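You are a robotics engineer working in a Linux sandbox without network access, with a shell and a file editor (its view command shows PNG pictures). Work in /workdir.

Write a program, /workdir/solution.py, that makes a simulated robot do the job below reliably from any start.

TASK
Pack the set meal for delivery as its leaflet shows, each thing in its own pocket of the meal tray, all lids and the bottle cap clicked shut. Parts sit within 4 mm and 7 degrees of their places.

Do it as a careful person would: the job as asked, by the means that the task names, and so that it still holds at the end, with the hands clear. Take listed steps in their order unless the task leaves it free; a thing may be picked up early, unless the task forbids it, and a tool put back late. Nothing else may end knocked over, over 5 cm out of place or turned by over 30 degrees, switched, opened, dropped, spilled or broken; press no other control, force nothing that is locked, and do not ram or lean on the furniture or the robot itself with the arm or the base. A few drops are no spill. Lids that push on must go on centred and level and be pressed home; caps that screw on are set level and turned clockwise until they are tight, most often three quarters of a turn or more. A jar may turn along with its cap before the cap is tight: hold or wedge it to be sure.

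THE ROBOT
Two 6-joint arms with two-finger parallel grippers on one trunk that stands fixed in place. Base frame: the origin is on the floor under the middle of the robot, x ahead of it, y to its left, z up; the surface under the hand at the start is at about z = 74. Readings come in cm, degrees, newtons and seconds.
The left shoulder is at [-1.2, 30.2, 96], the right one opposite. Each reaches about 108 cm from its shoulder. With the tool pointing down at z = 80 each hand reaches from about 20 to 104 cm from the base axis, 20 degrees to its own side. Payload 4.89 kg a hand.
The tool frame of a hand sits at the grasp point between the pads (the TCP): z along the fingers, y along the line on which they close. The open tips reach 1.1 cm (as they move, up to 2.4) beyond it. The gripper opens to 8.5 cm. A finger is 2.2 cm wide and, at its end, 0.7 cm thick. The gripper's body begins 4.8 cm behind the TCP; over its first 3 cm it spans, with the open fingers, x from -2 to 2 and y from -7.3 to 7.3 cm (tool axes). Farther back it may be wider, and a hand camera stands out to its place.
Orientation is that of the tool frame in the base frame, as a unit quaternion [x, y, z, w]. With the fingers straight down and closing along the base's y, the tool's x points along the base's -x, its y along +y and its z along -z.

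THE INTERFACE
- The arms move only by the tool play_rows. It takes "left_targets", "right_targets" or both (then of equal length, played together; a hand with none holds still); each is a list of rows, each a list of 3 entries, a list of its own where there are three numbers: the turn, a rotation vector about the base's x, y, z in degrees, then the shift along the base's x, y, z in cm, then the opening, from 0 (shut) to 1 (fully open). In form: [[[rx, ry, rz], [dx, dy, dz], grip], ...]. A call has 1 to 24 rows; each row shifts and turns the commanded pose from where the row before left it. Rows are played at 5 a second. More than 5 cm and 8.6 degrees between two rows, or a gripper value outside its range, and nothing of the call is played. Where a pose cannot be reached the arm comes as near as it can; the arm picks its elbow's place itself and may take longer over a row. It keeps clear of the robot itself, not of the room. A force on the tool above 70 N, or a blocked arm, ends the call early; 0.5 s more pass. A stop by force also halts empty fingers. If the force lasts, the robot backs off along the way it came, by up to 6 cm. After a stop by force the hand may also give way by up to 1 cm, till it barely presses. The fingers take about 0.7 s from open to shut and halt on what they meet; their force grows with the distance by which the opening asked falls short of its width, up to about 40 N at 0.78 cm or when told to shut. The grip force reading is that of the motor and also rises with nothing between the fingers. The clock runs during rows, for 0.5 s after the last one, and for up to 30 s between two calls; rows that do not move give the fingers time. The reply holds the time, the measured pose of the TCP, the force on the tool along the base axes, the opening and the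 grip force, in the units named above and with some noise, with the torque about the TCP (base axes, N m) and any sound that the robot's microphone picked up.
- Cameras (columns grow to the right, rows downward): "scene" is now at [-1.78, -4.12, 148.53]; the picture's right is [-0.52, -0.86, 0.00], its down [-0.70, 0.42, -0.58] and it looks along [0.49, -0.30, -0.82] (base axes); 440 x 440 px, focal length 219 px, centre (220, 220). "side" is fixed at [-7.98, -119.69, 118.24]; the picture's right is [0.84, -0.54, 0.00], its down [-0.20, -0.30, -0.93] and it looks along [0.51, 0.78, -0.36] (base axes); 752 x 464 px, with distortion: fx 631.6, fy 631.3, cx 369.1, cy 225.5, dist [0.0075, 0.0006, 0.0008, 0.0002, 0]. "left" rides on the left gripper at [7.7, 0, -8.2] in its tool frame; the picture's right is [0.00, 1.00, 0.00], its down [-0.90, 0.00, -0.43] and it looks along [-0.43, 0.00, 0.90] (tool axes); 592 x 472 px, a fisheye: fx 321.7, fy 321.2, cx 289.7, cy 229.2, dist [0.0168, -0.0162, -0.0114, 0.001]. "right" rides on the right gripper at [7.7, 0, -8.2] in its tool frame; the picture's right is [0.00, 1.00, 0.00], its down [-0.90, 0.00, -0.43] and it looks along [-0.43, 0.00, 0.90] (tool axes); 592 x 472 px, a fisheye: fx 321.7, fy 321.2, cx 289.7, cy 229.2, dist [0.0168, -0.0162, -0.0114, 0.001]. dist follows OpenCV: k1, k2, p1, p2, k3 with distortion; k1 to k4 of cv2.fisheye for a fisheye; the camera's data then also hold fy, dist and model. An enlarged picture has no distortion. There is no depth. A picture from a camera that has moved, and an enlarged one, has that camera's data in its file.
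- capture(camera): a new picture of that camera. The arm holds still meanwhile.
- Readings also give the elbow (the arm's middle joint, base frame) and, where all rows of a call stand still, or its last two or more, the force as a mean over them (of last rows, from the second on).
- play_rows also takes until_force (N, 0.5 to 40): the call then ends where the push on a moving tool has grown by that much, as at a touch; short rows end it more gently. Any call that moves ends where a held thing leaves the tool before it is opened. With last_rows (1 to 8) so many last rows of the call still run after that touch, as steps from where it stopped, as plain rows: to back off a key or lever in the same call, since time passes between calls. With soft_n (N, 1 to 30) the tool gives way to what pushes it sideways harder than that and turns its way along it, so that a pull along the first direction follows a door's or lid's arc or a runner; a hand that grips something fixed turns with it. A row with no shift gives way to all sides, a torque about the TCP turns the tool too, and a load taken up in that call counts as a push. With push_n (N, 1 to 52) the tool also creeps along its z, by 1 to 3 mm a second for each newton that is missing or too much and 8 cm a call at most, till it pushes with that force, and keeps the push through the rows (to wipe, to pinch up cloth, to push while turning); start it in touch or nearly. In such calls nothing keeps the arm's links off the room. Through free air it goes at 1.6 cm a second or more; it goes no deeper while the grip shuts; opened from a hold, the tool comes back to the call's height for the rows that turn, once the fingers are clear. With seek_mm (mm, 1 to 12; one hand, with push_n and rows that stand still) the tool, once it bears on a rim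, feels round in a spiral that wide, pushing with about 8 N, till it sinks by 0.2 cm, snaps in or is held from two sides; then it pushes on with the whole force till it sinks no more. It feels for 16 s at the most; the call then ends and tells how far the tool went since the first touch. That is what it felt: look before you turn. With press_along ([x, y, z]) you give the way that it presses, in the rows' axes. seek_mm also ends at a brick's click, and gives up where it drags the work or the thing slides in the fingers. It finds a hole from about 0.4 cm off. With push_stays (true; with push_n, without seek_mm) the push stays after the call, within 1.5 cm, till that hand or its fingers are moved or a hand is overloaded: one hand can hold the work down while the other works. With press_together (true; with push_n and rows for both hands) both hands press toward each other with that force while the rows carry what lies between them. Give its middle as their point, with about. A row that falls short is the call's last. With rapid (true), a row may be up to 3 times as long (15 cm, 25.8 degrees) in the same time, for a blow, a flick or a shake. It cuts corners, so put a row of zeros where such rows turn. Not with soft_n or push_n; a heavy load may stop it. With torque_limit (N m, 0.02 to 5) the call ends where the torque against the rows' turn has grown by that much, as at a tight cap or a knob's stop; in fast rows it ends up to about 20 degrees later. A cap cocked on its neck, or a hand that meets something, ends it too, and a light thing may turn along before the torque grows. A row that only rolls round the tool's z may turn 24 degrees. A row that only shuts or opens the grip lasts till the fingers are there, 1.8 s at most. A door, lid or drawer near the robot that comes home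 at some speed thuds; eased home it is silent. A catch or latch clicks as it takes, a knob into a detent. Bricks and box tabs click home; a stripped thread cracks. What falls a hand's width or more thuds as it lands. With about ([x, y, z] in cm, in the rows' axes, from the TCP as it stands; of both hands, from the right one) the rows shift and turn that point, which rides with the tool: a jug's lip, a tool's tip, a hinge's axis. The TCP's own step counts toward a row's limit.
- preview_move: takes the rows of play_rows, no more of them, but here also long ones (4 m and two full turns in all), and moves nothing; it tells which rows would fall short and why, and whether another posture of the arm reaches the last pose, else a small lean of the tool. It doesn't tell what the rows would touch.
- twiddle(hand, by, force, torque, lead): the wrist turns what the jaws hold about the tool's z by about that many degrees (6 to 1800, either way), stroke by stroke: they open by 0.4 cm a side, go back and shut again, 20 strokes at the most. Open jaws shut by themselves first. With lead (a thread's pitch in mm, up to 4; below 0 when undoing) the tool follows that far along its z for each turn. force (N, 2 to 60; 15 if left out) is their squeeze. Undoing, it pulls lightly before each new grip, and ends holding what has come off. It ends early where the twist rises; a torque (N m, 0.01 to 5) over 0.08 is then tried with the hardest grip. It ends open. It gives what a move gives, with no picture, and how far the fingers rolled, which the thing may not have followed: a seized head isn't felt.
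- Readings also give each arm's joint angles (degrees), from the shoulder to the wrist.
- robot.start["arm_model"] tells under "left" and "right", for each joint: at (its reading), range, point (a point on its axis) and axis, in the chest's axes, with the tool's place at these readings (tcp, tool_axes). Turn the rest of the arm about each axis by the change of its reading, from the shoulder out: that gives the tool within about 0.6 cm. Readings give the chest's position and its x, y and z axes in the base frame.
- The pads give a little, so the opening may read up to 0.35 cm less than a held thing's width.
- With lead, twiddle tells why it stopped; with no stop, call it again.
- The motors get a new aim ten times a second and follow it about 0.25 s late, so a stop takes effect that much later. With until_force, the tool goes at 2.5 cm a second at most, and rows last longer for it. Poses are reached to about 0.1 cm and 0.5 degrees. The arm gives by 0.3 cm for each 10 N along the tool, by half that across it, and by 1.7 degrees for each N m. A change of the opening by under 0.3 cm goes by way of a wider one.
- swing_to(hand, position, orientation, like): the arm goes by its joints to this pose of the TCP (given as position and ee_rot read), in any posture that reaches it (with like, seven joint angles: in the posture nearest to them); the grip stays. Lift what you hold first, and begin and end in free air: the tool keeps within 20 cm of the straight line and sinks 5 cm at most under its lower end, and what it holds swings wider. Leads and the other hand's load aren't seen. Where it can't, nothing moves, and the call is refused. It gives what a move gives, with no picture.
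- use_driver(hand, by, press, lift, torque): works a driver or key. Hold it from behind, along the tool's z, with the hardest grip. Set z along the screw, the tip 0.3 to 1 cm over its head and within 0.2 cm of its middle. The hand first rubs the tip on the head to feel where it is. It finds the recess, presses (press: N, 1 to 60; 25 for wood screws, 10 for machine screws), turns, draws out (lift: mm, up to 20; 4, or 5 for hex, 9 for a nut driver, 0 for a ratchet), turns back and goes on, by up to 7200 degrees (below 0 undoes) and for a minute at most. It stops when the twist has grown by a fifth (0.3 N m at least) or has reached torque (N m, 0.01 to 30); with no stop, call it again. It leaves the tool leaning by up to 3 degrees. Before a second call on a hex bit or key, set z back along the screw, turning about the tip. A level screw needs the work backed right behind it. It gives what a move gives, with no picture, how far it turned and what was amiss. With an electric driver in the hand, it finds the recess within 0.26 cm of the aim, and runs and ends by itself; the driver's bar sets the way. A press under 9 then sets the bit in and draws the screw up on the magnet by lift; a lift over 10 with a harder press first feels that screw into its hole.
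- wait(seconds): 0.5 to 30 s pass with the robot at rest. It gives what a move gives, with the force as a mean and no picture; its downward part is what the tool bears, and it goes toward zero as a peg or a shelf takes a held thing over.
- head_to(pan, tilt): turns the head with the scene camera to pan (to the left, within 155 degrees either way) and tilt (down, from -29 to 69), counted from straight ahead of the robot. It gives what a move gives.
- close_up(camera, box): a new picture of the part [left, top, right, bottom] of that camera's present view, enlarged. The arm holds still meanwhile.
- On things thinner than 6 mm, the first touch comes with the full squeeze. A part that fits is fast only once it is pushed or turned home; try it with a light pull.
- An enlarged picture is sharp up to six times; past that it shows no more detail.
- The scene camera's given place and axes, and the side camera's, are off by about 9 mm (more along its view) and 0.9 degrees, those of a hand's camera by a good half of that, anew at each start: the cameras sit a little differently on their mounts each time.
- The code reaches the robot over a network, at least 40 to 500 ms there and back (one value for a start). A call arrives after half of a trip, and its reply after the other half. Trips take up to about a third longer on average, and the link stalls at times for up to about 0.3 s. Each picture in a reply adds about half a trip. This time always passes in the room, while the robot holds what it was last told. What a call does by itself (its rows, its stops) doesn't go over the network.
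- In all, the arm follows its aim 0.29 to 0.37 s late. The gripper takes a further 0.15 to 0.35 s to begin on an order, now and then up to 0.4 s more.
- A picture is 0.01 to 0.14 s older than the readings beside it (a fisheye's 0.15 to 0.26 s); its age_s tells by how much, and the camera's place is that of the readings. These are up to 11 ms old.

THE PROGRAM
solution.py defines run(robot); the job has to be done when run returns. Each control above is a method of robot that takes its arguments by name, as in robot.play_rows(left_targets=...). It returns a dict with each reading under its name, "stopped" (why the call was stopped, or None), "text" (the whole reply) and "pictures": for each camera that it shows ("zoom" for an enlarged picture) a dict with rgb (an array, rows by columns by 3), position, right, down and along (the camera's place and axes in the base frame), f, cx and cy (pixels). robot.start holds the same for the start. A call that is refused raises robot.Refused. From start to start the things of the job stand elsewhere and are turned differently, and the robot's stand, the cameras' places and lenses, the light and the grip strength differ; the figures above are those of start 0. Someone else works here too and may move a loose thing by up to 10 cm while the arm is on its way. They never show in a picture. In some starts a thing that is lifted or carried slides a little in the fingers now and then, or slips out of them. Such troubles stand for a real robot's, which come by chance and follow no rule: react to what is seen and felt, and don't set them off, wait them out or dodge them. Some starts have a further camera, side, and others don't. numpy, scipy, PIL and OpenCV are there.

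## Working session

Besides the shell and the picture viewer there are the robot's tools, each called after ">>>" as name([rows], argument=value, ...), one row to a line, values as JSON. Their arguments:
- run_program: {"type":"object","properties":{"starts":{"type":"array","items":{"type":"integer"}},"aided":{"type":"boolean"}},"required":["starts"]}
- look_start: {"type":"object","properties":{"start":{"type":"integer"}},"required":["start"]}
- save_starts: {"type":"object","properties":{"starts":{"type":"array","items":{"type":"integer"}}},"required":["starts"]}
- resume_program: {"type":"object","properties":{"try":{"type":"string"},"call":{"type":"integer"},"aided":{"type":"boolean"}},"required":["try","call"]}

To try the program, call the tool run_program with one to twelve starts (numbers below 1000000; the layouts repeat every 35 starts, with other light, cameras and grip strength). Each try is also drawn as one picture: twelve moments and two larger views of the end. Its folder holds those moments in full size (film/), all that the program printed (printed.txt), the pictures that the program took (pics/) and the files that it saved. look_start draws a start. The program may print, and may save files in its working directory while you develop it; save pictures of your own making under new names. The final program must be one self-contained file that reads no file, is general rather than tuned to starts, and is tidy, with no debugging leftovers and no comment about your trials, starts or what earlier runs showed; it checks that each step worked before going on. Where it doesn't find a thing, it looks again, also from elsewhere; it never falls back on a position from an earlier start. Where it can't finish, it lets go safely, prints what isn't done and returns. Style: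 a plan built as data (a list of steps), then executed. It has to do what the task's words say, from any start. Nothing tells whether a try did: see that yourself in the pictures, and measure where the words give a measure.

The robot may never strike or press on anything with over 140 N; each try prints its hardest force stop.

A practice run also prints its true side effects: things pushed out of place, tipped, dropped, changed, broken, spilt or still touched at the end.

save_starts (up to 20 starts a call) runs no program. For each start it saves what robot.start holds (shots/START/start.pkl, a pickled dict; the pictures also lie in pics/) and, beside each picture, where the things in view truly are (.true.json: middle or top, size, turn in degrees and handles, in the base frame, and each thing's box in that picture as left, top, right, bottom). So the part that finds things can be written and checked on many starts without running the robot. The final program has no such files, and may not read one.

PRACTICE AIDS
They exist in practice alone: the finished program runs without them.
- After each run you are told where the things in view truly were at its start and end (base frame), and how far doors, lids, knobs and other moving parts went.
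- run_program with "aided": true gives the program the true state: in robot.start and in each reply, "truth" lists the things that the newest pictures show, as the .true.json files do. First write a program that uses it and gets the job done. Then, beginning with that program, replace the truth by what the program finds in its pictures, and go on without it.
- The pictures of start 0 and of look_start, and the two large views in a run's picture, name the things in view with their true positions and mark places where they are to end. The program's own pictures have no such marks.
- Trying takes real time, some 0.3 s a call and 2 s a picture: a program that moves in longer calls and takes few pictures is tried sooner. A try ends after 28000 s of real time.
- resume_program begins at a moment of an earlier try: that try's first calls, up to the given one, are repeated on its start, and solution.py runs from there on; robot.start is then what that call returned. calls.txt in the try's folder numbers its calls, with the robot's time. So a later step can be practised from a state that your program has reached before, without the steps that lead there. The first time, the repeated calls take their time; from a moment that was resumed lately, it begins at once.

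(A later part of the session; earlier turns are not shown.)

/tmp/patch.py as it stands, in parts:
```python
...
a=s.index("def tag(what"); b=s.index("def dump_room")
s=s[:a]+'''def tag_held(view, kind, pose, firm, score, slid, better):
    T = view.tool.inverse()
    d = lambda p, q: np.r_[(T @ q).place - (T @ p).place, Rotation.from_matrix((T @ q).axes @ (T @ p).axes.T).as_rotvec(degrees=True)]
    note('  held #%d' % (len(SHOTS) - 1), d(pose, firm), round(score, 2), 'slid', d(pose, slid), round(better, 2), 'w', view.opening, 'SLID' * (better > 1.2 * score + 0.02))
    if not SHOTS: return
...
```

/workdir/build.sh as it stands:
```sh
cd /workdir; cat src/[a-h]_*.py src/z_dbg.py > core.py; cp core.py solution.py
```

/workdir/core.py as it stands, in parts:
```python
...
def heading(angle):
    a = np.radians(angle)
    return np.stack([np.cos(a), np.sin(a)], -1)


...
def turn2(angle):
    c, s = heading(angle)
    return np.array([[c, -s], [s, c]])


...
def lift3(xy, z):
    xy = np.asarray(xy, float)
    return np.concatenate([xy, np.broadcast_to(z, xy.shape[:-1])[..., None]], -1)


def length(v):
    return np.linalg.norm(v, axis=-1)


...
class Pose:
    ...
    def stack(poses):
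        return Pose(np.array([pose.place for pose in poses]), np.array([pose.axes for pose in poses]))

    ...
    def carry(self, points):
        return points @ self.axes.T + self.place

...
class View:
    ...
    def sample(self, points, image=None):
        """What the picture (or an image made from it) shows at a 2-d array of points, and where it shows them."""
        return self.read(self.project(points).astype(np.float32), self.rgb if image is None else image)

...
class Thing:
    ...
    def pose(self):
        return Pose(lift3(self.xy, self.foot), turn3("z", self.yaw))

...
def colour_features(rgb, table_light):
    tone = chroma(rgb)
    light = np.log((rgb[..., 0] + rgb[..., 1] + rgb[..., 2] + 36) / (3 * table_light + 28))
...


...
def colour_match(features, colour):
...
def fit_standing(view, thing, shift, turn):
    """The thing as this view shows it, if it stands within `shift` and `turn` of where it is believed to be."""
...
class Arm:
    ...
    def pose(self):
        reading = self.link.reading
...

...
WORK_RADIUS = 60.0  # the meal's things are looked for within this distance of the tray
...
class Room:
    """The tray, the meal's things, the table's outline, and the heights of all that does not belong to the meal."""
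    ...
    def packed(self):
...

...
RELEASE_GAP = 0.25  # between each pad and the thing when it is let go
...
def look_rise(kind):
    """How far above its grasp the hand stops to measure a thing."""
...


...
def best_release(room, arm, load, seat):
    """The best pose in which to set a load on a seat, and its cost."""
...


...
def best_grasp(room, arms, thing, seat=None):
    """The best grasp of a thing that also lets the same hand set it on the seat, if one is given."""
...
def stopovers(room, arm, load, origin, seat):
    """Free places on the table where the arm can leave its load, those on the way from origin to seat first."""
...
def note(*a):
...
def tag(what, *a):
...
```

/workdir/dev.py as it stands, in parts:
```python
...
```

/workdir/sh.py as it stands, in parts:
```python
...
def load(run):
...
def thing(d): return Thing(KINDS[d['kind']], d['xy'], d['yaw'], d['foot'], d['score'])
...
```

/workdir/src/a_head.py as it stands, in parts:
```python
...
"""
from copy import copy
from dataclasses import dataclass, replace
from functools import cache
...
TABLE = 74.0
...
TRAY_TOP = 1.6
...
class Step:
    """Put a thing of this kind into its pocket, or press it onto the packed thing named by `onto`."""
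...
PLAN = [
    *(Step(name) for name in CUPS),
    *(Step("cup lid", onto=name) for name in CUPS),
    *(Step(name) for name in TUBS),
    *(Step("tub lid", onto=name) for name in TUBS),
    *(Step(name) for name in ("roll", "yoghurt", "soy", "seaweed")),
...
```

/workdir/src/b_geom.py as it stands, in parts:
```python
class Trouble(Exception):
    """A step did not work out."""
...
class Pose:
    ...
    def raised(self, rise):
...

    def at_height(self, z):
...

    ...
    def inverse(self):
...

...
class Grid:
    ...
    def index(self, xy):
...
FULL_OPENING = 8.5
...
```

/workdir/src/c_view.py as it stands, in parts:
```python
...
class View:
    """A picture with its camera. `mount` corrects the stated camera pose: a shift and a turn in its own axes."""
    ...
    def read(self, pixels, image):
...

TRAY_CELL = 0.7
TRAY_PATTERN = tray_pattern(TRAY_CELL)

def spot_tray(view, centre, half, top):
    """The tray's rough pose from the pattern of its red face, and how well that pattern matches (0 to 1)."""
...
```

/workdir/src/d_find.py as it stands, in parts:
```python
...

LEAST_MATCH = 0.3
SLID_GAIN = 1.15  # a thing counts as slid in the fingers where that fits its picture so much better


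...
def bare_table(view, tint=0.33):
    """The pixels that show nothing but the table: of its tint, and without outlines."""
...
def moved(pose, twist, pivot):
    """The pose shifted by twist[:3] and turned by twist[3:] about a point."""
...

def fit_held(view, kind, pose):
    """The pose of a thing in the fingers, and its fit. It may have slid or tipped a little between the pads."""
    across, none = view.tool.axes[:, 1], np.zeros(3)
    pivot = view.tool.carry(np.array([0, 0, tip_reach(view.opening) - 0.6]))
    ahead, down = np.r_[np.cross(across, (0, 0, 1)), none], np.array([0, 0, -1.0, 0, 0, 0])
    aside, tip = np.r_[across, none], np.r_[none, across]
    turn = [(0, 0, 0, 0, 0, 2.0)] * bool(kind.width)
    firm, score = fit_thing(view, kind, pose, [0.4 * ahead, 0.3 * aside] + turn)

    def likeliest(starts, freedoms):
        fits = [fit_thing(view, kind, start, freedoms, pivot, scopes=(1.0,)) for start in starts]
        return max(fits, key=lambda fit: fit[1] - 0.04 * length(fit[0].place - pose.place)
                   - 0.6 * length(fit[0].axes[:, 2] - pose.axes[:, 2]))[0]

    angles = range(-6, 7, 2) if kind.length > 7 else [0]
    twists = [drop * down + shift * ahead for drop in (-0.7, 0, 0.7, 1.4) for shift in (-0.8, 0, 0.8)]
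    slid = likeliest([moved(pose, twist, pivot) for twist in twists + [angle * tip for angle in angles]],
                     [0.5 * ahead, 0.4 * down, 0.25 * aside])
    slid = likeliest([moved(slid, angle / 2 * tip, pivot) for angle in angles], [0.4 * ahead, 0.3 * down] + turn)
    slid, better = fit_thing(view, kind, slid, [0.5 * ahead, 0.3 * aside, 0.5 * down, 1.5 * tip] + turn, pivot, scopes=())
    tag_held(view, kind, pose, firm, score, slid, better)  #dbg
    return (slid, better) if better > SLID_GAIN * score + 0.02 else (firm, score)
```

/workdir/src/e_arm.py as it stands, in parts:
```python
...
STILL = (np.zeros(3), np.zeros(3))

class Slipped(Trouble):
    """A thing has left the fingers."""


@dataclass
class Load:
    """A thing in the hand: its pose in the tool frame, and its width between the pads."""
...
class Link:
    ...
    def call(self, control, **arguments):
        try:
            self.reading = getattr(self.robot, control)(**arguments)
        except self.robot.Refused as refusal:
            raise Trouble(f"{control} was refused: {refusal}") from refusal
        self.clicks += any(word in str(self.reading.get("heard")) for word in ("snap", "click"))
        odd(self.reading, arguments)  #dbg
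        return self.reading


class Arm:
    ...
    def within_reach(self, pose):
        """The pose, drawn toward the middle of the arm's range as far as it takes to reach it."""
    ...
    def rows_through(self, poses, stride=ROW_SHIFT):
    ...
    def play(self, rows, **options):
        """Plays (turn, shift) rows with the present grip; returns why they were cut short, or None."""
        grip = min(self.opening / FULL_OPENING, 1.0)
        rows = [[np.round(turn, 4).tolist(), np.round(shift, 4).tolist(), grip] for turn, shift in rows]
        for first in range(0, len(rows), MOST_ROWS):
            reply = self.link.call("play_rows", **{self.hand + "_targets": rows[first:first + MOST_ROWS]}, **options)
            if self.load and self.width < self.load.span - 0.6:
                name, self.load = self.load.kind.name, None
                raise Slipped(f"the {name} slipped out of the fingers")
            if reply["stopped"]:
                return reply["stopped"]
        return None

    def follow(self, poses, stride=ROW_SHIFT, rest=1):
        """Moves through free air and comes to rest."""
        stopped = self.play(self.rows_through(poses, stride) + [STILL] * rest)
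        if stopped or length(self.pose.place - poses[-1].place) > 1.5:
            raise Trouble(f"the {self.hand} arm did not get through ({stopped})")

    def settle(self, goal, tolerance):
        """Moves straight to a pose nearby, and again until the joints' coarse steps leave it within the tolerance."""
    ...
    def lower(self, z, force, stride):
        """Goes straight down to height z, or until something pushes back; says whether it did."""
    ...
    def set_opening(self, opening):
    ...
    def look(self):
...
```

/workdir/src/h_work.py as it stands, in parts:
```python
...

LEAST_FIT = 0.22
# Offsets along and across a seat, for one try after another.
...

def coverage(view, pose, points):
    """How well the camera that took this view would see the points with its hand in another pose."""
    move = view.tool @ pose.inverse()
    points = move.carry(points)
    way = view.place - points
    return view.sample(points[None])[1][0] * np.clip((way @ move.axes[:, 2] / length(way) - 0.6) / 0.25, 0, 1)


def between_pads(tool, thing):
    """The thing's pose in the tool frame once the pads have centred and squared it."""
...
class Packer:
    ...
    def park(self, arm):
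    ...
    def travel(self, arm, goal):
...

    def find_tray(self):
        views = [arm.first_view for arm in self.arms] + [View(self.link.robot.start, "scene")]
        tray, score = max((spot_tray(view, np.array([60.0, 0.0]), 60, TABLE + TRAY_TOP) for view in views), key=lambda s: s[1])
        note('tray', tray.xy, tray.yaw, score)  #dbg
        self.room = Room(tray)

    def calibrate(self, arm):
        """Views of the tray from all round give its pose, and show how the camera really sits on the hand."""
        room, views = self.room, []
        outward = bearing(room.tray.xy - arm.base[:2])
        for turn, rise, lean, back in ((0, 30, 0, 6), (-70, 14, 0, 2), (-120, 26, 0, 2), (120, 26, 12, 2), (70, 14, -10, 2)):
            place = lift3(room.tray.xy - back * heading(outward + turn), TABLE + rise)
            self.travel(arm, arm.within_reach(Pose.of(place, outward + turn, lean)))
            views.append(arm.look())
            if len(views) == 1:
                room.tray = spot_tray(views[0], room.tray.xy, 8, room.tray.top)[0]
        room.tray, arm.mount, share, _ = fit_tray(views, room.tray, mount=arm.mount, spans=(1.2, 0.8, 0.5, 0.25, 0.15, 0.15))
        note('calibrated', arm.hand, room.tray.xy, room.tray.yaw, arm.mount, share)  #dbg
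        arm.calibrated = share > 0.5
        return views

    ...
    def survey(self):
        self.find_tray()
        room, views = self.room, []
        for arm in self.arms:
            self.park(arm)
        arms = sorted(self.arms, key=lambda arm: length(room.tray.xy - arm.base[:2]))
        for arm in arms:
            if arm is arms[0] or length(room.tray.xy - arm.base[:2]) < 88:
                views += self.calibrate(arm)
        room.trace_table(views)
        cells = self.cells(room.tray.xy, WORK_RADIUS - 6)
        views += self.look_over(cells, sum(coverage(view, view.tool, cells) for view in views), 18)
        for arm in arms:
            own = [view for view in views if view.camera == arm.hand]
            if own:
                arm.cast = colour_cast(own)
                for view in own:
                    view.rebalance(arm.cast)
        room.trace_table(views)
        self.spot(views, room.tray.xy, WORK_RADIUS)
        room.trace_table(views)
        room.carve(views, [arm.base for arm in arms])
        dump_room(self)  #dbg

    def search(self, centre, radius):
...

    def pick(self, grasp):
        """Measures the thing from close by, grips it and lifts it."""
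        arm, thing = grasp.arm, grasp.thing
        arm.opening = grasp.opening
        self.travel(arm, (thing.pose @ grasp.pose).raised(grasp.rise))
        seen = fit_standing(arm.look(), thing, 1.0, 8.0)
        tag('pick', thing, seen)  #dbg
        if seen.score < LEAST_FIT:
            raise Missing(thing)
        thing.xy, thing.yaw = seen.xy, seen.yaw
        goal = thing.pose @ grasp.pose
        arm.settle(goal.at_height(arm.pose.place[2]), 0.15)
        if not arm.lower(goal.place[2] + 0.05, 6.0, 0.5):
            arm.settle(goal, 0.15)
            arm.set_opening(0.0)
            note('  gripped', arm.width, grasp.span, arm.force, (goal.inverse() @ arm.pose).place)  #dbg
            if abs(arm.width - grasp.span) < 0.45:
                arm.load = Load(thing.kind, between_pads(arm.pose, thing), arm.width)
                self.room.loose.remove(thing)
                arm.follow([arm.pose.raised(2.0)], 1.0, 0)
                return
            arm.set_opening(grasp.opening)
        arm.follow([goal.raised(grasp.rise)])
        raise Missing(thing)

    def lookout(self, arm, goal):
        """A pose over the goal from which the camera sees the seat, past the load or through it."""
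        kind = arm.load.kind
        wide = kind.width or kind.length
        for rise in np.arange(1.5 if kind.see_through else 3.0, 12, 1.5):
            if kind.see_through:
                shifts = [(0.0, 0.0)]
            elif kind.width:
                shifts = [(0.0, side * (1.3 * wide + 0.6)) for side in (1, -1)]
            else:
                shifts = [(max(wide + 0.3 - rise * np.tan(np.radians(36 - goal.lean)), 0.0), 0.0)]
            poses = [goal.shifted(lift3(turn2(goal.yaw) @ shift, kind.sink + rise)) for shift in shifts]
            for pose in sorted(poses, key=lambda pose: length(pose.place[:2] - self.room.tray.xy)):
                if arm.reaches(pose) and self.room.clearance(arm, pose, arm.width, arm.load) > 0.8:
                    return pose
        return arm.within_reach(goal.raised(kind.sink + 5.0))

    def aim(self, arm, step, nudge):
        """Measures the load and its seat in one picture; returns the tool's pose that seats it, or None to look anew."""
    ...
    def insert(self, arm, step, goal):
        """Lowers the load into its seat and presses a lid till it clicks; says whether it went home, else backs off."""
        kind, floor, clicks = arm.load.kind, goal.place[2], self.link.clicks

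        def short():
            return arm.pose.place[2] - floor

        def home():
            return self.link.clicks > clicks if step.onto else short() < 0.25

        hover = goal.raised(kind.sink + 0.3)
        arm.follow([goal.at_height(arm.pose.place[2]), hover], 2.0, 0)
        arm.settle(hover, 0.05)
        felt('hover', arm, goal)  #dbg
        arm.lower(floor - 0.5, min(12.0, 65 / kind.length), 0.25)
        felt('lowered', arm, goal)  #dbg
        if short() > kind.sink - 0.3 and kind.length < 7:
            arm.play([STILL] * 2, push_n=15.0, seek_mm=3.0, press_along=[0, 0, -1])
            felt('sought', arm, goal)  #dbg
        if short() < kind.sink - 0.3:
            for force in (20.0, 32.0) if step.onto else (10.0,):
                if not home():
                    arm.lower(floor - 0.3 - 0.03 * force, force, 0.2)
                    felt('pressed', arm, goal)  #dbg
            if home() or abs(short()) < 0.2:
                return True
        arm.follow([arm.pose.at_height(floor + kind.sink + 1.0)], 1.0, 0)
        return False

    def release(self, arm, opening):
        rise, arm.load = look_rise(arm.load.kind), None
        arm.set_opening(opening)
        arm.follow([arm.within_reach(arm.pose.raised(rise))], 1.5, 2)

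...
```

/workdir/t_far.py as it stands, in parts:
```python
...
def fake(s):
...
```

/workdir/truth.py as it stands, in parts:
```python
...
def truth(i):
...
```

View /tmp/a.png

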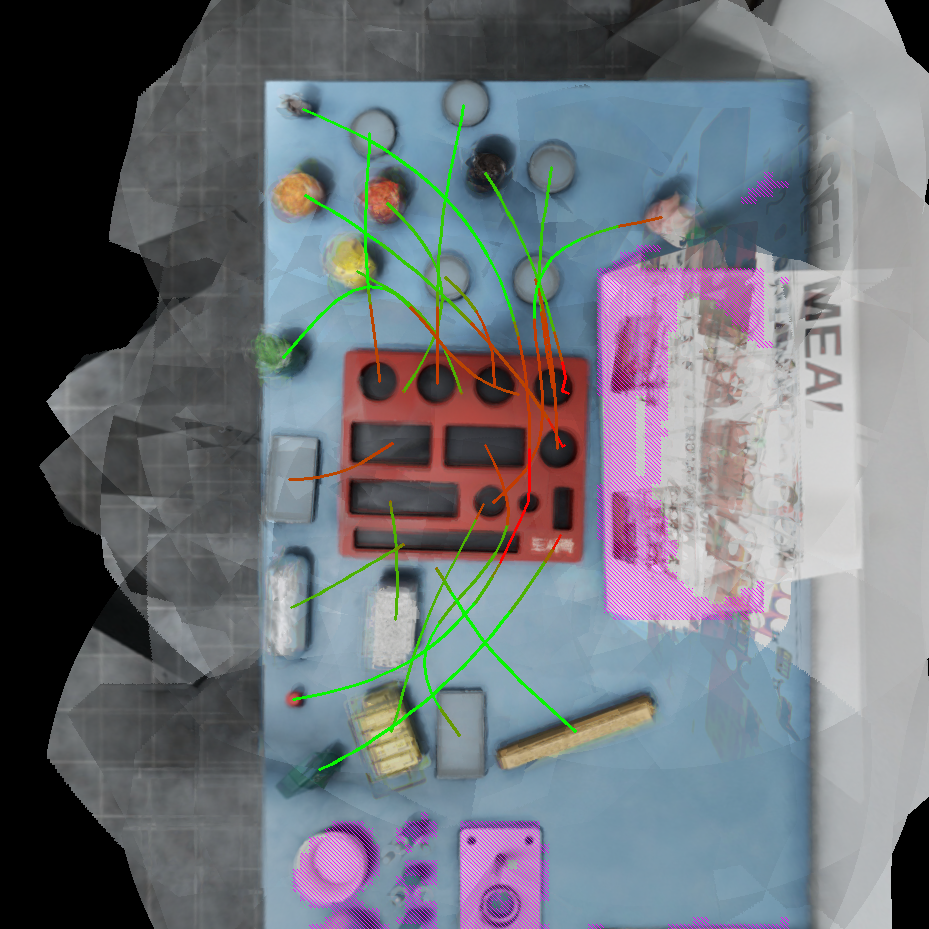

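```bash
cd /workdir && cat > t_moved.py <<'EOF'
import sys,glob; from sh import *
import core
np.set_printoptions(precision=2,suppress=True,linewidth=170)
rng=np.random.default_rng(0)
def shares(view,t):
    face=t.kind.faces[0]
    if t.kind.width:
        x=np.linspace(-0.46,0.46,24)*face.length; y=np.linspace(-0.3,0.3,5)*face.width
    else:
        x=np.linspace(-0.3,0.3,24)*face.length; y=np.linspace(-0.3,0.3,5)*face.length
    P=t.pose.carry(lift3(np.stack(np.meshgrid(x,y),-1),face.z))
    rgb,seen=view.sample(P); m=colour_match(colour_features(rgb,view.table_light),face.colour)
    out=[]
    for k in range(4):
        s=seen[:,6*k:6*k+6]; out.append(m[:,6*k:6*k+6][s].mean() if s.sum()>8 else np.nan)
    return np.array(out)
res={}
for run in sorted(glob.glob('runs/014*')):
    d=load(run[5:])
    for i,s in enumerate(d['shots']):
        for tg in s['tags']:
            if tg[0]!='pick' or tg[2]['kind'] not in sys.argv[1].split(','): continue
            v=mk(s); t=fit_standing(v,thing(tg[2]),1.0,8.0)
            if t.score<0.25: continue
            o='%s #%d %s ok %.2f %s |'%(run[9:],i,t.kind.name,t.score,shares(v,t))
            for k in range(14):
                dist=rng.uniform(1.5,10); ang=t.yaw+(rng.uniform(0,360) if k%2 else rng.choice([0,180])+rng.normal(0,8))
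                h=replace(t,xy=t.xy+dist*heading(ang),yaw=t.yaw+rng.normal(0,4))
                f=fit_standing(v,h,1.0,8.0); err=(f.xy-t.xy)@turn2(t.yaw)
                if f.score>0.22 and length(err)>0.6: o+=' %s:%.2f/%.2f'%(err.round(1),f.score,np.nanmin(shares(v,f)))
            print(o)
EOF
OPENBLAS_NUM_THREADS=1 python t_moved.py "cutlery,roll,rice,omelette,tub lid,seaweed" 2>&1 | grep -v -i warn | sort -k3,3 -s | cut -c1-230
```

```text
start11 #81 cutlery ok 0.71 [1.   1.   0.98 1.  ] | [-3. -0.]:0.54/0.47 [ 2.3 -0. ]:0.23/0.67 [ 9.5 -0. ]:0.39/0.00 [-4.6  0. ]:0.51/0.25 [ 7.8 -0. ]:0.44/0.00 [-3. -0.]:0.54/0.48 [-3.7  0. ]:0.48/0.40 [-3. -0.]:0.54/0.48
start16 #97 cutlery ok 0.73 [1.   0.99 1.   1.  ] | [ 3.7 -0. ]:0.32/0.33 [-7.7  0. ]:0.58/1.00 [ 4.7 -0. ]:0.25/0.17 [-6.  0.]:0.48/1.00 [ 3.7 -0. ]:0.32/0.33 [4.5 0. ]:0.27/0.17 [-3.7  0. ]:0.63/1.00 [7.2 0. ]:0.31/0.00 [3.1 0. 
start16 #101 cutlery ok 0.65 [1. 1. 1. 1.] | [ 1.8 -0. ]:0.23/0.67 [-8.4 -0. ]:0.51/1.00 [-2.1  0. ]:0.50/0.99 [-7.8 -0. ]:0.52/1.00 [-9.3 -2.4]:0.23/0.00 [ 7.3 -0. ]:0.22/0.00
start19 #81 cutlery ok 0.75 [1.   1.   0.99 1.  ] | [-2.4  0. ]:0.29/0.50 [ 8.5 -0. ]:0.45/0.67 [4.8 0. ]:0.49/1.00 [-8.5 -0. ]:0.23/0.00 [2.1 0. ]:0.35/0.80 [ 8.5 -0. ]:0.45/0.67 [-3.8  0. ]:0.25/0.33 [-3.7  0. ]:0.28/0.33
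start4 #78 cutlery ok 0.75 [0.99 1.   0.98 0.99] | [-6. -0.]:0.44/0.82 [-6.2 -0. ]:0.51/0.83 [ 2.6 -0. ]:0.27/0.49 [-8.4 -0. ]:0.61/0.50 [-7.7 -0. ]:0.54/0.60 [ 4. -0.]:0.27/0.17 [ 6. -0.]:0.30/0.00
start1 #58 omelette ok 0.70 [0.16 0.26 0.   0.04] | [ 2.5 -0. ]:0.29/0.00 [-6.3 -0. ]:0.30/0.00 [5.5 0. ]:0.23/0.00
start11 #53 omelette ok 0.54 [0.44 0.36 0.   0.38] | [ 2.6 -0. ]:0.24/0.00 [ 7.5 -0. ]:0.23/0.00
start16 #58 omelette ok 0.56 [0.62 0.66 0.   0.36] |
start19 #57 omelette ok 0.61 [0.43 0.29 0.   0.25] | [7.5 0. ]:0.25/0.00 [ 2.5 -0. ]:0.29/0.00
start4 #54 omelette ok 0.77 [0.26 0.14 0.   0.  ] | [-7.4  0. ]:0.27/0.00
start9 #54 omelette ok 0.53 [0.62 0.49 0.02 0.08] |
start1 #55 rice ok 0.75 [0.68 0.61 0.72 0.64] | [-6.9 -0. ]:0.24/0.00 [-1. -0.]:0.28/0.52 [-1. -0.]:0.28/0.52 [-6.9 -0. ]:0.24/0.00
start11 #50 rice ok 0.58 [0.68 0.9  0.32 0.26] | [4.4 0. ]:0.24/0.00 [6.2 0. ]:0.25/0.00
start16 #50 rice ok 0.58 [0.7  0.9  0.42 0.35] |
start16 #54 rice ok 0.56 [0.6  0.9  0.65 0.34] | [ 2.8 -0. ]:0.26/0.00
start19 #54 rice ok 0.68 [0.56 0.9  0.28 0.09] | [6.9 0. ]:0.25/0.02 [-1.4 -0. ]:0.29/0.06 [6.2 0. ]:0.25/0.00 [-2.4 -0. ]:0.28/0.17 [ 3.8 -0. ]:0.26/0.00
start4 #51 rice ok 0.66 [0.66 0.75 0.36 0.44] | [1.7 0. ]:0.28/0.10
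start9 #51 rice ok 0.63 [0.84 0.86 0.35 0.17] | [-4.6 -0. ]:0.25/0.10 [ 1.3 -0. ]:0.32/0.02 [-3.8 -0. ]:0.24/0.00
start11 #63 roll ok 0.50 [0.96 0.93 0.08 0.45] | [ 5.8 -0. ]:0.25/0.00 [-3.6 -0. ]:0.29/0.00 [-3.6 -0. ]:0.29/0.00
start16 #68 roll ok 0.53 [0.94 0.84 0.05 0.43] | [8.9 5.1]:0.35/0.00 [-8.1  1.4]:0.26/0.03 [ 5.7 -0. ]:0.26/0.00
start19 #66 roll ok 0.48 [0.78 0.55 0.21 0.34] | [ 4.2 -0. ]:0.27/0.00 [-4.5  0. ]:0.24/0.00 [-1.4  0. ]:0.24/0.29 [-1.8  0. ]:0.23/0.24
start4 #63 roll ok 0.68 [0.52 0.15 0.12 0.  ] | [-5.8 -0. ]:0.23/0.03
start9 #63 roll ok 0.64 [0.41 0.29 0.24 0.4 ] | [ 2.7 -0. ]:0.28/0.20 [ 3.6 -0. ]:0.32/0.00
start11 #75 seaweed ok 0.76 [1. 1. 1. 1.] |
start16 #81 seaweed ok 0.63 [1. 1. 1. 1.] | [ 5.2 -6.8]:0.36/0.00
start16 #91 seaweed ok 0.64 [1. 1. 1. 1.] |
start19 #75 seaweed ok 0.43 [1. 1. 1. 1.] | [-7.5  4.2]:0.23/0.00
start4 #72 seaweed ok 0.44 [1. 1. 1. 1.] | [ 2.6 -0.1]:0.23/0.00
start11 #56 tub lid ok 0.48 [1.   1.   1.   0.93] |
start11 #60 tub lid ok 0.34 [1. 1. 1. 1.] |
start16 #61 tub lid ok 0.42 [1.   1.   1.   0.97] |
start16 #64 tub lid ok 0.32 [1. 1. 1. 1.] |
start19 #60 tub lid ok 0.43 [1. 1. 1. 1.] |
start19 #63 tub lid ok 0.42 [1. 1. 1. 1.] |
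start4 #57 tub lid ok 0.56 [1. 1. 1. 1.] |
start4 #60 tub lid ok 0.45 [1. 1. 1. 1.] |
start9 #57 tub lid ok 0.48 [1.   1.   0.99 1.  ] |
start9 #60 tub lid ok 0.44 [1. 1. 1. 1.] |
```

```bash
cd /workdir && cat > ed.py <<'EOF'
def sub(path, old, new, count=1):
    s=open(path).read()
    assert old in s, (path, old[:60])
    open(path,'w').write(s.replace(old,new,count))
def between(path, a, b, new):
    s=open(path).read()
    i=s.index(a); j=s.index(b,i) if b else len(s)
    open(path,'w').write(s[:i]+new+s[j:])
EOF
python - <<'EOF'
from ed import *
sub('src/d_find.py','def fit_held(','''def fills_its_place(view, thing):
    """Whether the picture hides the table all along a thing, as it does unless the thing has been moved."""
    kind = thing.kind
    axis = np.outer(np.linspace(-0.46, 0.46, 24), (kind.faces[0].length, 0))
    bare, seen = view.sample(thing.pose.carry(lift3(axis, kind.faces[0].z))[None], bare_table(view).astype(np.float32))
    return kind.see_through or (thing.score > CLEAR_FIT and (bare * seen).sum() < 1.5)


def fit_held(''')
sub('src/d_find.py','LEAST_MATCH = 0.3\n','LEAST_MATCH = 0.3\nLEAST_FIT, CLEAR_FIT = 0.22, 0.36\n')
H='src/h_work.py'
between(H,'LEAST_FIT = 0.22','def coverage','''TRIES = 6
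NUDGES = ((0, 0), (0, 0), (0, 0.07), (0, -0.07))  # along and across a seat, for one aim after another


class Missing(Trouble):
    """A thing has to be looked for about this place."""

    def __init__(self, reason, xy):
        super().__init__(reason)
        self.xy = xy


''')
between(H,'    def find_tray','    def calibrate','''    def find_tray(self):
        """Spots the tray in the first pictures or, failing that, with the head turned to one side after another."""
        views = [arm.first_view for arm in self.arms] + [View(self.link.robot.start, "scene")]
        for pan in (0, 35, -35, 70, -70, None):
            tray, score = max((spot_tray(view, np.array([60.0, 0.0]), 60, TABLE + TRAY_TOP) for view in views), key=lambda s: s[1])
            note('tray', tray.xy, tray.yaw, score)  #dbg
            if score > LEAST_TRAY_MATCH:
                return tray
            if pan is not None:
                self.link.call("head_to", pan=pan, tilt=50)
                views = [View(self.link.robot.capture(camera="scene"), "scene")]
        raise Trouble("the tray is not in sight")

''')
sub(H,'''        self.find_tray()
        room, views = self.room, []
''','''        self.room = Room(self.find_tray())
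        room, views = self.room, []
''')
sub('src/c_view.py','TRAY_CELL = 0.7\n','TRAY_CELL, LEAST_TRAY_MATCH = 0.7, 0.25\n')
between(H,'    def pick(','    def lookout','''    def pick(self, grasp, wary):
        """Measures the thing from close by and grips it; returns False if the grasp has to be planned anew."""
        arm, thing = grasp.arm, grasp.thing
        arm.opening = grasp.opening
        self.travel(arm, (thing.pose @ grasp.pose).raised(grasp.rise))
        view = arm.look()
        seen = fit_standing(view, thing, 2.6, 8.0)
        tag('pick', thing, seen)  #dbg
        if seen.score > LEAST_FIT and (not wary or fills_its_place(view, seen)):
            shift, thing.xy, thing.yaw = length(seen.xy - thing.xy), seen.xy, seen.yaw
            if shift > 1.0:
                return False
            if self.grip(grasp):
                return True
        self.room.loose.remove(thing)
        raise Missing(f"the {thing.kind.name} was not where it had been", thing.xy)

    def grip(self, grasp):
        """Goes down round the thing and shuts the fingers; says whether they hold it, else backs off."""
        arm, thing, goal = grasp.arm, grasp.thing, grasp.thing.pose @ grasp.pose
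        arm.settle(goal.at_height(arm.pose.place[2]), 0.15)
        if not arm.lower(goal.place[2] + 0.05, 6.0, 0.5):
            arm.settle(goal, 0.15)
            arm.set_opening(0.0)
            note('  gripped', arm.width, grasp.span, arm.force, (goal.inverse() @ arm.pose).place)  #dbg
            if abs(arm.width - grasp.span) < 0.45:
                arm.load = Load(thing.kind, between_pads(arm.pose, thing), arm.width)
                self.room.loose.remove(thing)
                return True
            arm.set_opening(max(grasp.opening, arm.width + 0.5))
        arm.follow([goal.raised(grasp.rise)])
        return False

''')
sub(H,'return self.link.clicks > clicks if step.onto else short() < 0.25','return self.link.clicks > clicks if step.onto else short() < 0.25')
sub(H,'if home() or abs(short()) < 0.2:','if home() or abs(short()) < (0.2 if step.onto else kind.sink / 2):')
between(H,'    def release(',None,'''    def release(self, arm, gap, rise):
        """Opens the fingers by this gap on each side and draws the hand straight up."""
        arm.load = None
        arm.set_opening(min(arm.width + 2 * gap, FULL_OPENING))
        arm.follow([arm.within_reach(arm.pose.raised(rise))], 1.5, 2)

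    def place(self, arm, step):
        clicks = self.link.clicks
        for nudge in NUDGES:
            goal = self.aim(arm, step, nudge)
            if goal and self.insert(arm, step, goal):
                break
        else:
            raise Trouble(f"the {step.kind} would not go home")
        seat = self.room.seat(step)
        self.release(arm, RELEASE_GAP, look_rise(seat.kind))
        seen = fit_standing(arm.look(), seat, 0.8, 6.0)
        tag('placed', seat, seen)  #dbg
        if seen.score < LEAST_FIT and not (step.onto and self.link.clicks > clicks):
            raise Missing(f"the {step.kind} is not in its place", seat.xy)
        self.room.done.append(step)

    def set_down(self, arm, stops):
        """Leaves the load on the table, at the first of these places."""
        load, stop = arm.load, next(stops, None)
        if not stop:
            raise Trouble(f"there is no free place for the {load.kind.name}")
        goal = best_release(self.room, arm, load, stop)[0] @ load.pose.inverse()
        note('  set down at', stop.xy, stop.yaw)  #dbg
        self.travel(arm, goal.raised(2.0))
        arm.lower(goal.place[2] - 1.0, 4.0, 0.25)
        self.release(arm, 0.7, look_rise(load.kind))
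        self.room.loose.append(stop)

    def let_go(self, arm, seat):
        """Frees the hand after a mishap: a load goes onto the table nearby, and the fingers leave what they touch."""
        for _ in range(2):
            with suppress(Trouble):
                if arm.load:
                    self.set_down(arm, stopovers(self.room, arm, arm.load, arm.pose.place[:2], seat))
                    self.room.loose.pop()
                    return
        with suppress(Trouble):
            if arm.load:
                arm.lower(TABLE, 4.0, 0.5)
            self.release(arm, 0.5, 6.0)

    def attempt(self, step, wary):
        """Packs the step's thing or, if no single grasp will do for that, moves it to a better place."""
        room, seat = self.room, self.room.seat(step)
        things = [thing for thing in room.loose if thing.kind is seat.kind]
        direct = [grasp for grasp in (best_grasp(room, self.arms, thing, seat) for thing in things) if grasp]
        grasps = direct or [grasp for grasp in (best_grasp(room, self.arms, thing) for thing in things) if grasp]
        if not grasps:
            raise Trouble(f"the {step.kind} is out of reach")
        grasp = min(grasps, key=lambda grasp: grasp.cost + 0.3 * (grasp.arm not in self.out))
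        arm = grasp.arm
        note('==', step, 'RELAY' * (not direct), arm.hand, 'lean %.0f' % grasp.pose.lean, 'turn %.0f' % grasp.pose.yaw, grasp.pose.place, 'cost %.2f' % grasp.cost, 't', self.link.reading['time_s'])  #dbg
        if not self.pick(grasp, wary):
            return
        try:
            if direct:
                self.place(arm, step)
            else:
                stops = stopovers(room, arm, arm.load, grasp.thing.xy, seat)
                self.set_down(arm, (stop for stop in stops if best_grasp(room, self.arms, stop, seat)))
        except Missing:
            raise
        except Trouble as trouble:
            note('!!', trouble, arm.pose.place, arm.width)  #dbg
            self.let_go(arm, seat)
            arm.look()  #dbg
            raise Missing(str(trouble), arm.pose.place[:2]) from trouble

    def carry_out(self, step):
        """Tries a step till it is done. A lost thing is looked for where it was last, and then everywhere."""
        room, lost = self.room, None
        for count in range(TRIES):
            try:
                for centre, radius in [(lost, 14.0)] * (lost is not None) + [(room.tray.xy, WORK_RADIUS)]:
                    if centre is lost or all(thing.kind.name != step.kind for thing in room.loose):
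                        self.search(centre, radius)
                lost = None
                if all(thing.kind.name != step.kind for thing in room.loose):
                    print(f"{step}: the {step.kind} is not in sight")
                    return
                self.attempt(step, count == 0)
            except Trouble as trouble:
                print(f"{step}: {trouble}")
                note('!!', trouble)  #dbg
                lost = trouble.xy if isinstance(trouble, Missing) else lost
            if step in room.done:
                return


def run(robot):
    packer = Packer(robot)
    try:
        packer.survey()
        for step in PLAN + PLAN:
            if step not in packer.room.done and (not step.onto or Step(step.onto) in packer.room.done):
                packer.carry_out(step)
        for arm in list(packer.out):
            packer.park(arm)
    except Trouble as trouble:
        print(f"Stopped: {trouble}")
    left = [str(step) for step in PLAN if not packer.room or step not in packer.room.done]
    print("Not done: " + ", ".join(left) if left else "The meal is packed.")
''')
sub('src/a_head.py','from copy import copy\n','from contextlib import suppress\nfrom copy import copy\n')
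E='src/e_arm.py'
between(E,'class Slipped','@dataclass\nclass Load','')
sub(E,'raise Slipped(','raise Trouble(')
sub(E,'''        stopped = self.play(self.rows_through(poses, stride) + [STILL] * rest)
''','''        stopped = self.play(self.rows_through(poses, stride) + [STILL] * rest)
''')
sub(E,'''            if self.load and self.width < self.load.span - 0.6:''','''            if self.load and (self.width < self.load.span - 0.6 or "left the tool" in str(reply["stopped"])):''')
EOF
sh build.sh; grep -h '^tray' runs/01[24]*/log.txt; cat > t_fill.py <<'EOF'
import glob; from sh import *
from dev import truth
for run in sorted(glob.glob('runs/014*')):
    d=load(run[5:]); o=''
    for i,s in enumerate(d['shots']):
        for tg in s['tags']:
            if tg[0]!='pick': continue
            v=mk(s); a=fit_standing(v,thing(tg[1]),1.0,8.0); t=fit_standing(v,thing(tg[1]),2.6,8.0)
            if not fills_its_place(v,t) or length(a.xy-t.xy)>0.12 or t.score<0.3: o+='\n  #%d %s %.2f %.2f %s %s'%(i,t.kind.name,a.score,t.score,t.xy-a.xy,fills_its_place(v,t))
    print(run,o)
for s in range(20):
    st=pickle.load(open(f'shots/{s}/start.pkl','rb'))
    from t_far import fake
    V=[a.first_view for a in fake(s).values()]+[View(st,'scene')]
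    T=[t for t in truth(s) if t['name']=='meal tray'][0]
    print(s,[(round(sc,2),round(float(length(t.xy-T['centre'][:2])))) for t,sc in (spot_tray(v,np.array([60.,0]),60,75.6) for v in V)])
EOF
OPENBLAS_NUM_THREADS=1 python t_fill.py 2>&1 | grep -vi warn
```

```text
tray [63.5  5.6] -88.0 0.74
tray [ 48.8 -44.8] -88.0 0.51
tray [63.5  5.6] -88.0 0.74
tray [68.4  0.7] -40.0 0.61
tray [69.1 -2.1] -44.0 0.66
tray [65.6 -7. ] -44.0 0.64
tray [74.  -4.9] -96.0 0.67
tray [75.4 -6.3] -4.0 0.63
runs/014_start1 
  #21 kimchi 0.04 0.05 [-0.07  1.69] False
runs/014_start11 
  #56 tub lid 0.40 0.48 [ 0.18 -0.12] True
  #59 tub lid 0.24 0.25 [-0.02 -0.02] True
runs/014_start16 
  #54 rice 0.42 0.56 [ 0.5  -0.66] True
  #83 seaweed 0.20 0.22 [ 2.25 -0.19] False
runs/014_start19 
  #38 cup lid 0.29 0.29 [0. 0.] True
  #47 cup lid 0.04 0.05 [-2.28  1.95] True
runs/014_start4 
runs/014_start9 
0 [(0.67, 1), (0.74, 1), (0.66, 2)]
1 [(0.71, 1), (0.74, 1), (0.45, 1)]
2 [(0.72, 1), (0.68, 0), (0.43, 3)]
3 [(0.41, 0), (0.55, 1), (0.45, 1)]
4 [(0.67, 1), (0.63, 1), (0.48, 4)]
5 [(0.19, 21), (0.74, 0), (0.52, 2)]
6 [(0.7, 1), (0.73, 0), (0.7, 1)]
7 [(0.68, 1), (0.41, 0), (0.49, 2)]
8 [(0.4, 1), (0.34, 2), (0.49, 2)]
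9 [(0.58, 1), (0.63, 1), (0.49, 1)]
10 [(0.57, 1), (0.68, 1), (0.48, 2)]
11 [(0.48, 2), (0.61, 1), (0.48, 2)]
12 [(0.71, 1), (0.79, 1), (0.57, 1)]
13 [(0.51, 1), (0.44, 1), (0.5, 2)]
14 [(0.62, 1), (0.66, 1), (0.49, 1)]
15 [(0.58, 0), (0.49, 2), (0.66, 2)]
16 [(0.66, 1), (0.55, 1), (0.5, 2)]
17 [(0.5, 1), (0.53, 2), (0.54, 1)]
18 [(0.51, 1), (0.56, 1), (0.51, 1)]
19 [(0.61, 0), (0.64, 2), (0.52, 1)]
```

```bash
cd /workdir && sed -i 's/LEAST_FIT, CLEAR_FIT = 0.22, 0.36/LEAST_FIT, CLEAR_FIT = 0.16, 0.36/; s/LEAST_TRAY_MATCH = 0.7, 0.25/LEAST_TRAY_MATCH = 0.7, 0.3/' src/*.py && sh build.sh && cat > t_fake.py <<'EOF'
"""kinematic fake robot replaying nothing: only checks that motion code runs"""
import ast,builtins,sys
src=open('core.py').read(); tree=ast.parse(src)
defined=set(dir(builtins))
for n in ast.walk(tree):
    if isinstance(n,(ast.FunctionDef,ast.ClassDef)): defined.add(n.name)
    elif isinstance(n,ast.Name) and isinstance(n.ctx,ast.Store): defined.add(n.id)
    elif isinstance(n,ast.arg): defined.add(n.arg)
    elif isinstance(n,ast.alias): defined.add(n.asname or n.name)
    elif isinstance(n,ast.ExceptHandler) and n.name: defined.add(n.name)
used={n.id for n in ast.walk(tree) if isinstance(n,ast.Name) and isinstance(n.ctx,ast.Load)}
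attrs={n.attr for n in ast.walk(tree) if isinstance(n,ast.Attribute)}
print('undefined',used-defined)
top=[n.name for n in ast.walk(tree) if isinstance(n,(ast.FunctionDef,ast.ClassDef))]+[t.id for n in tree.body if isinstance(n,ast.Assign) for x in n.targets for t in ast.walk(x) if isinstance(t,ast.Name)]
print('unused',[t for t in top if t not in used|attrs and not t.startswith('__')])
EOF
mv t_fake.py lint.py; python lint.py
```

```text
undefined set()
unused []
```

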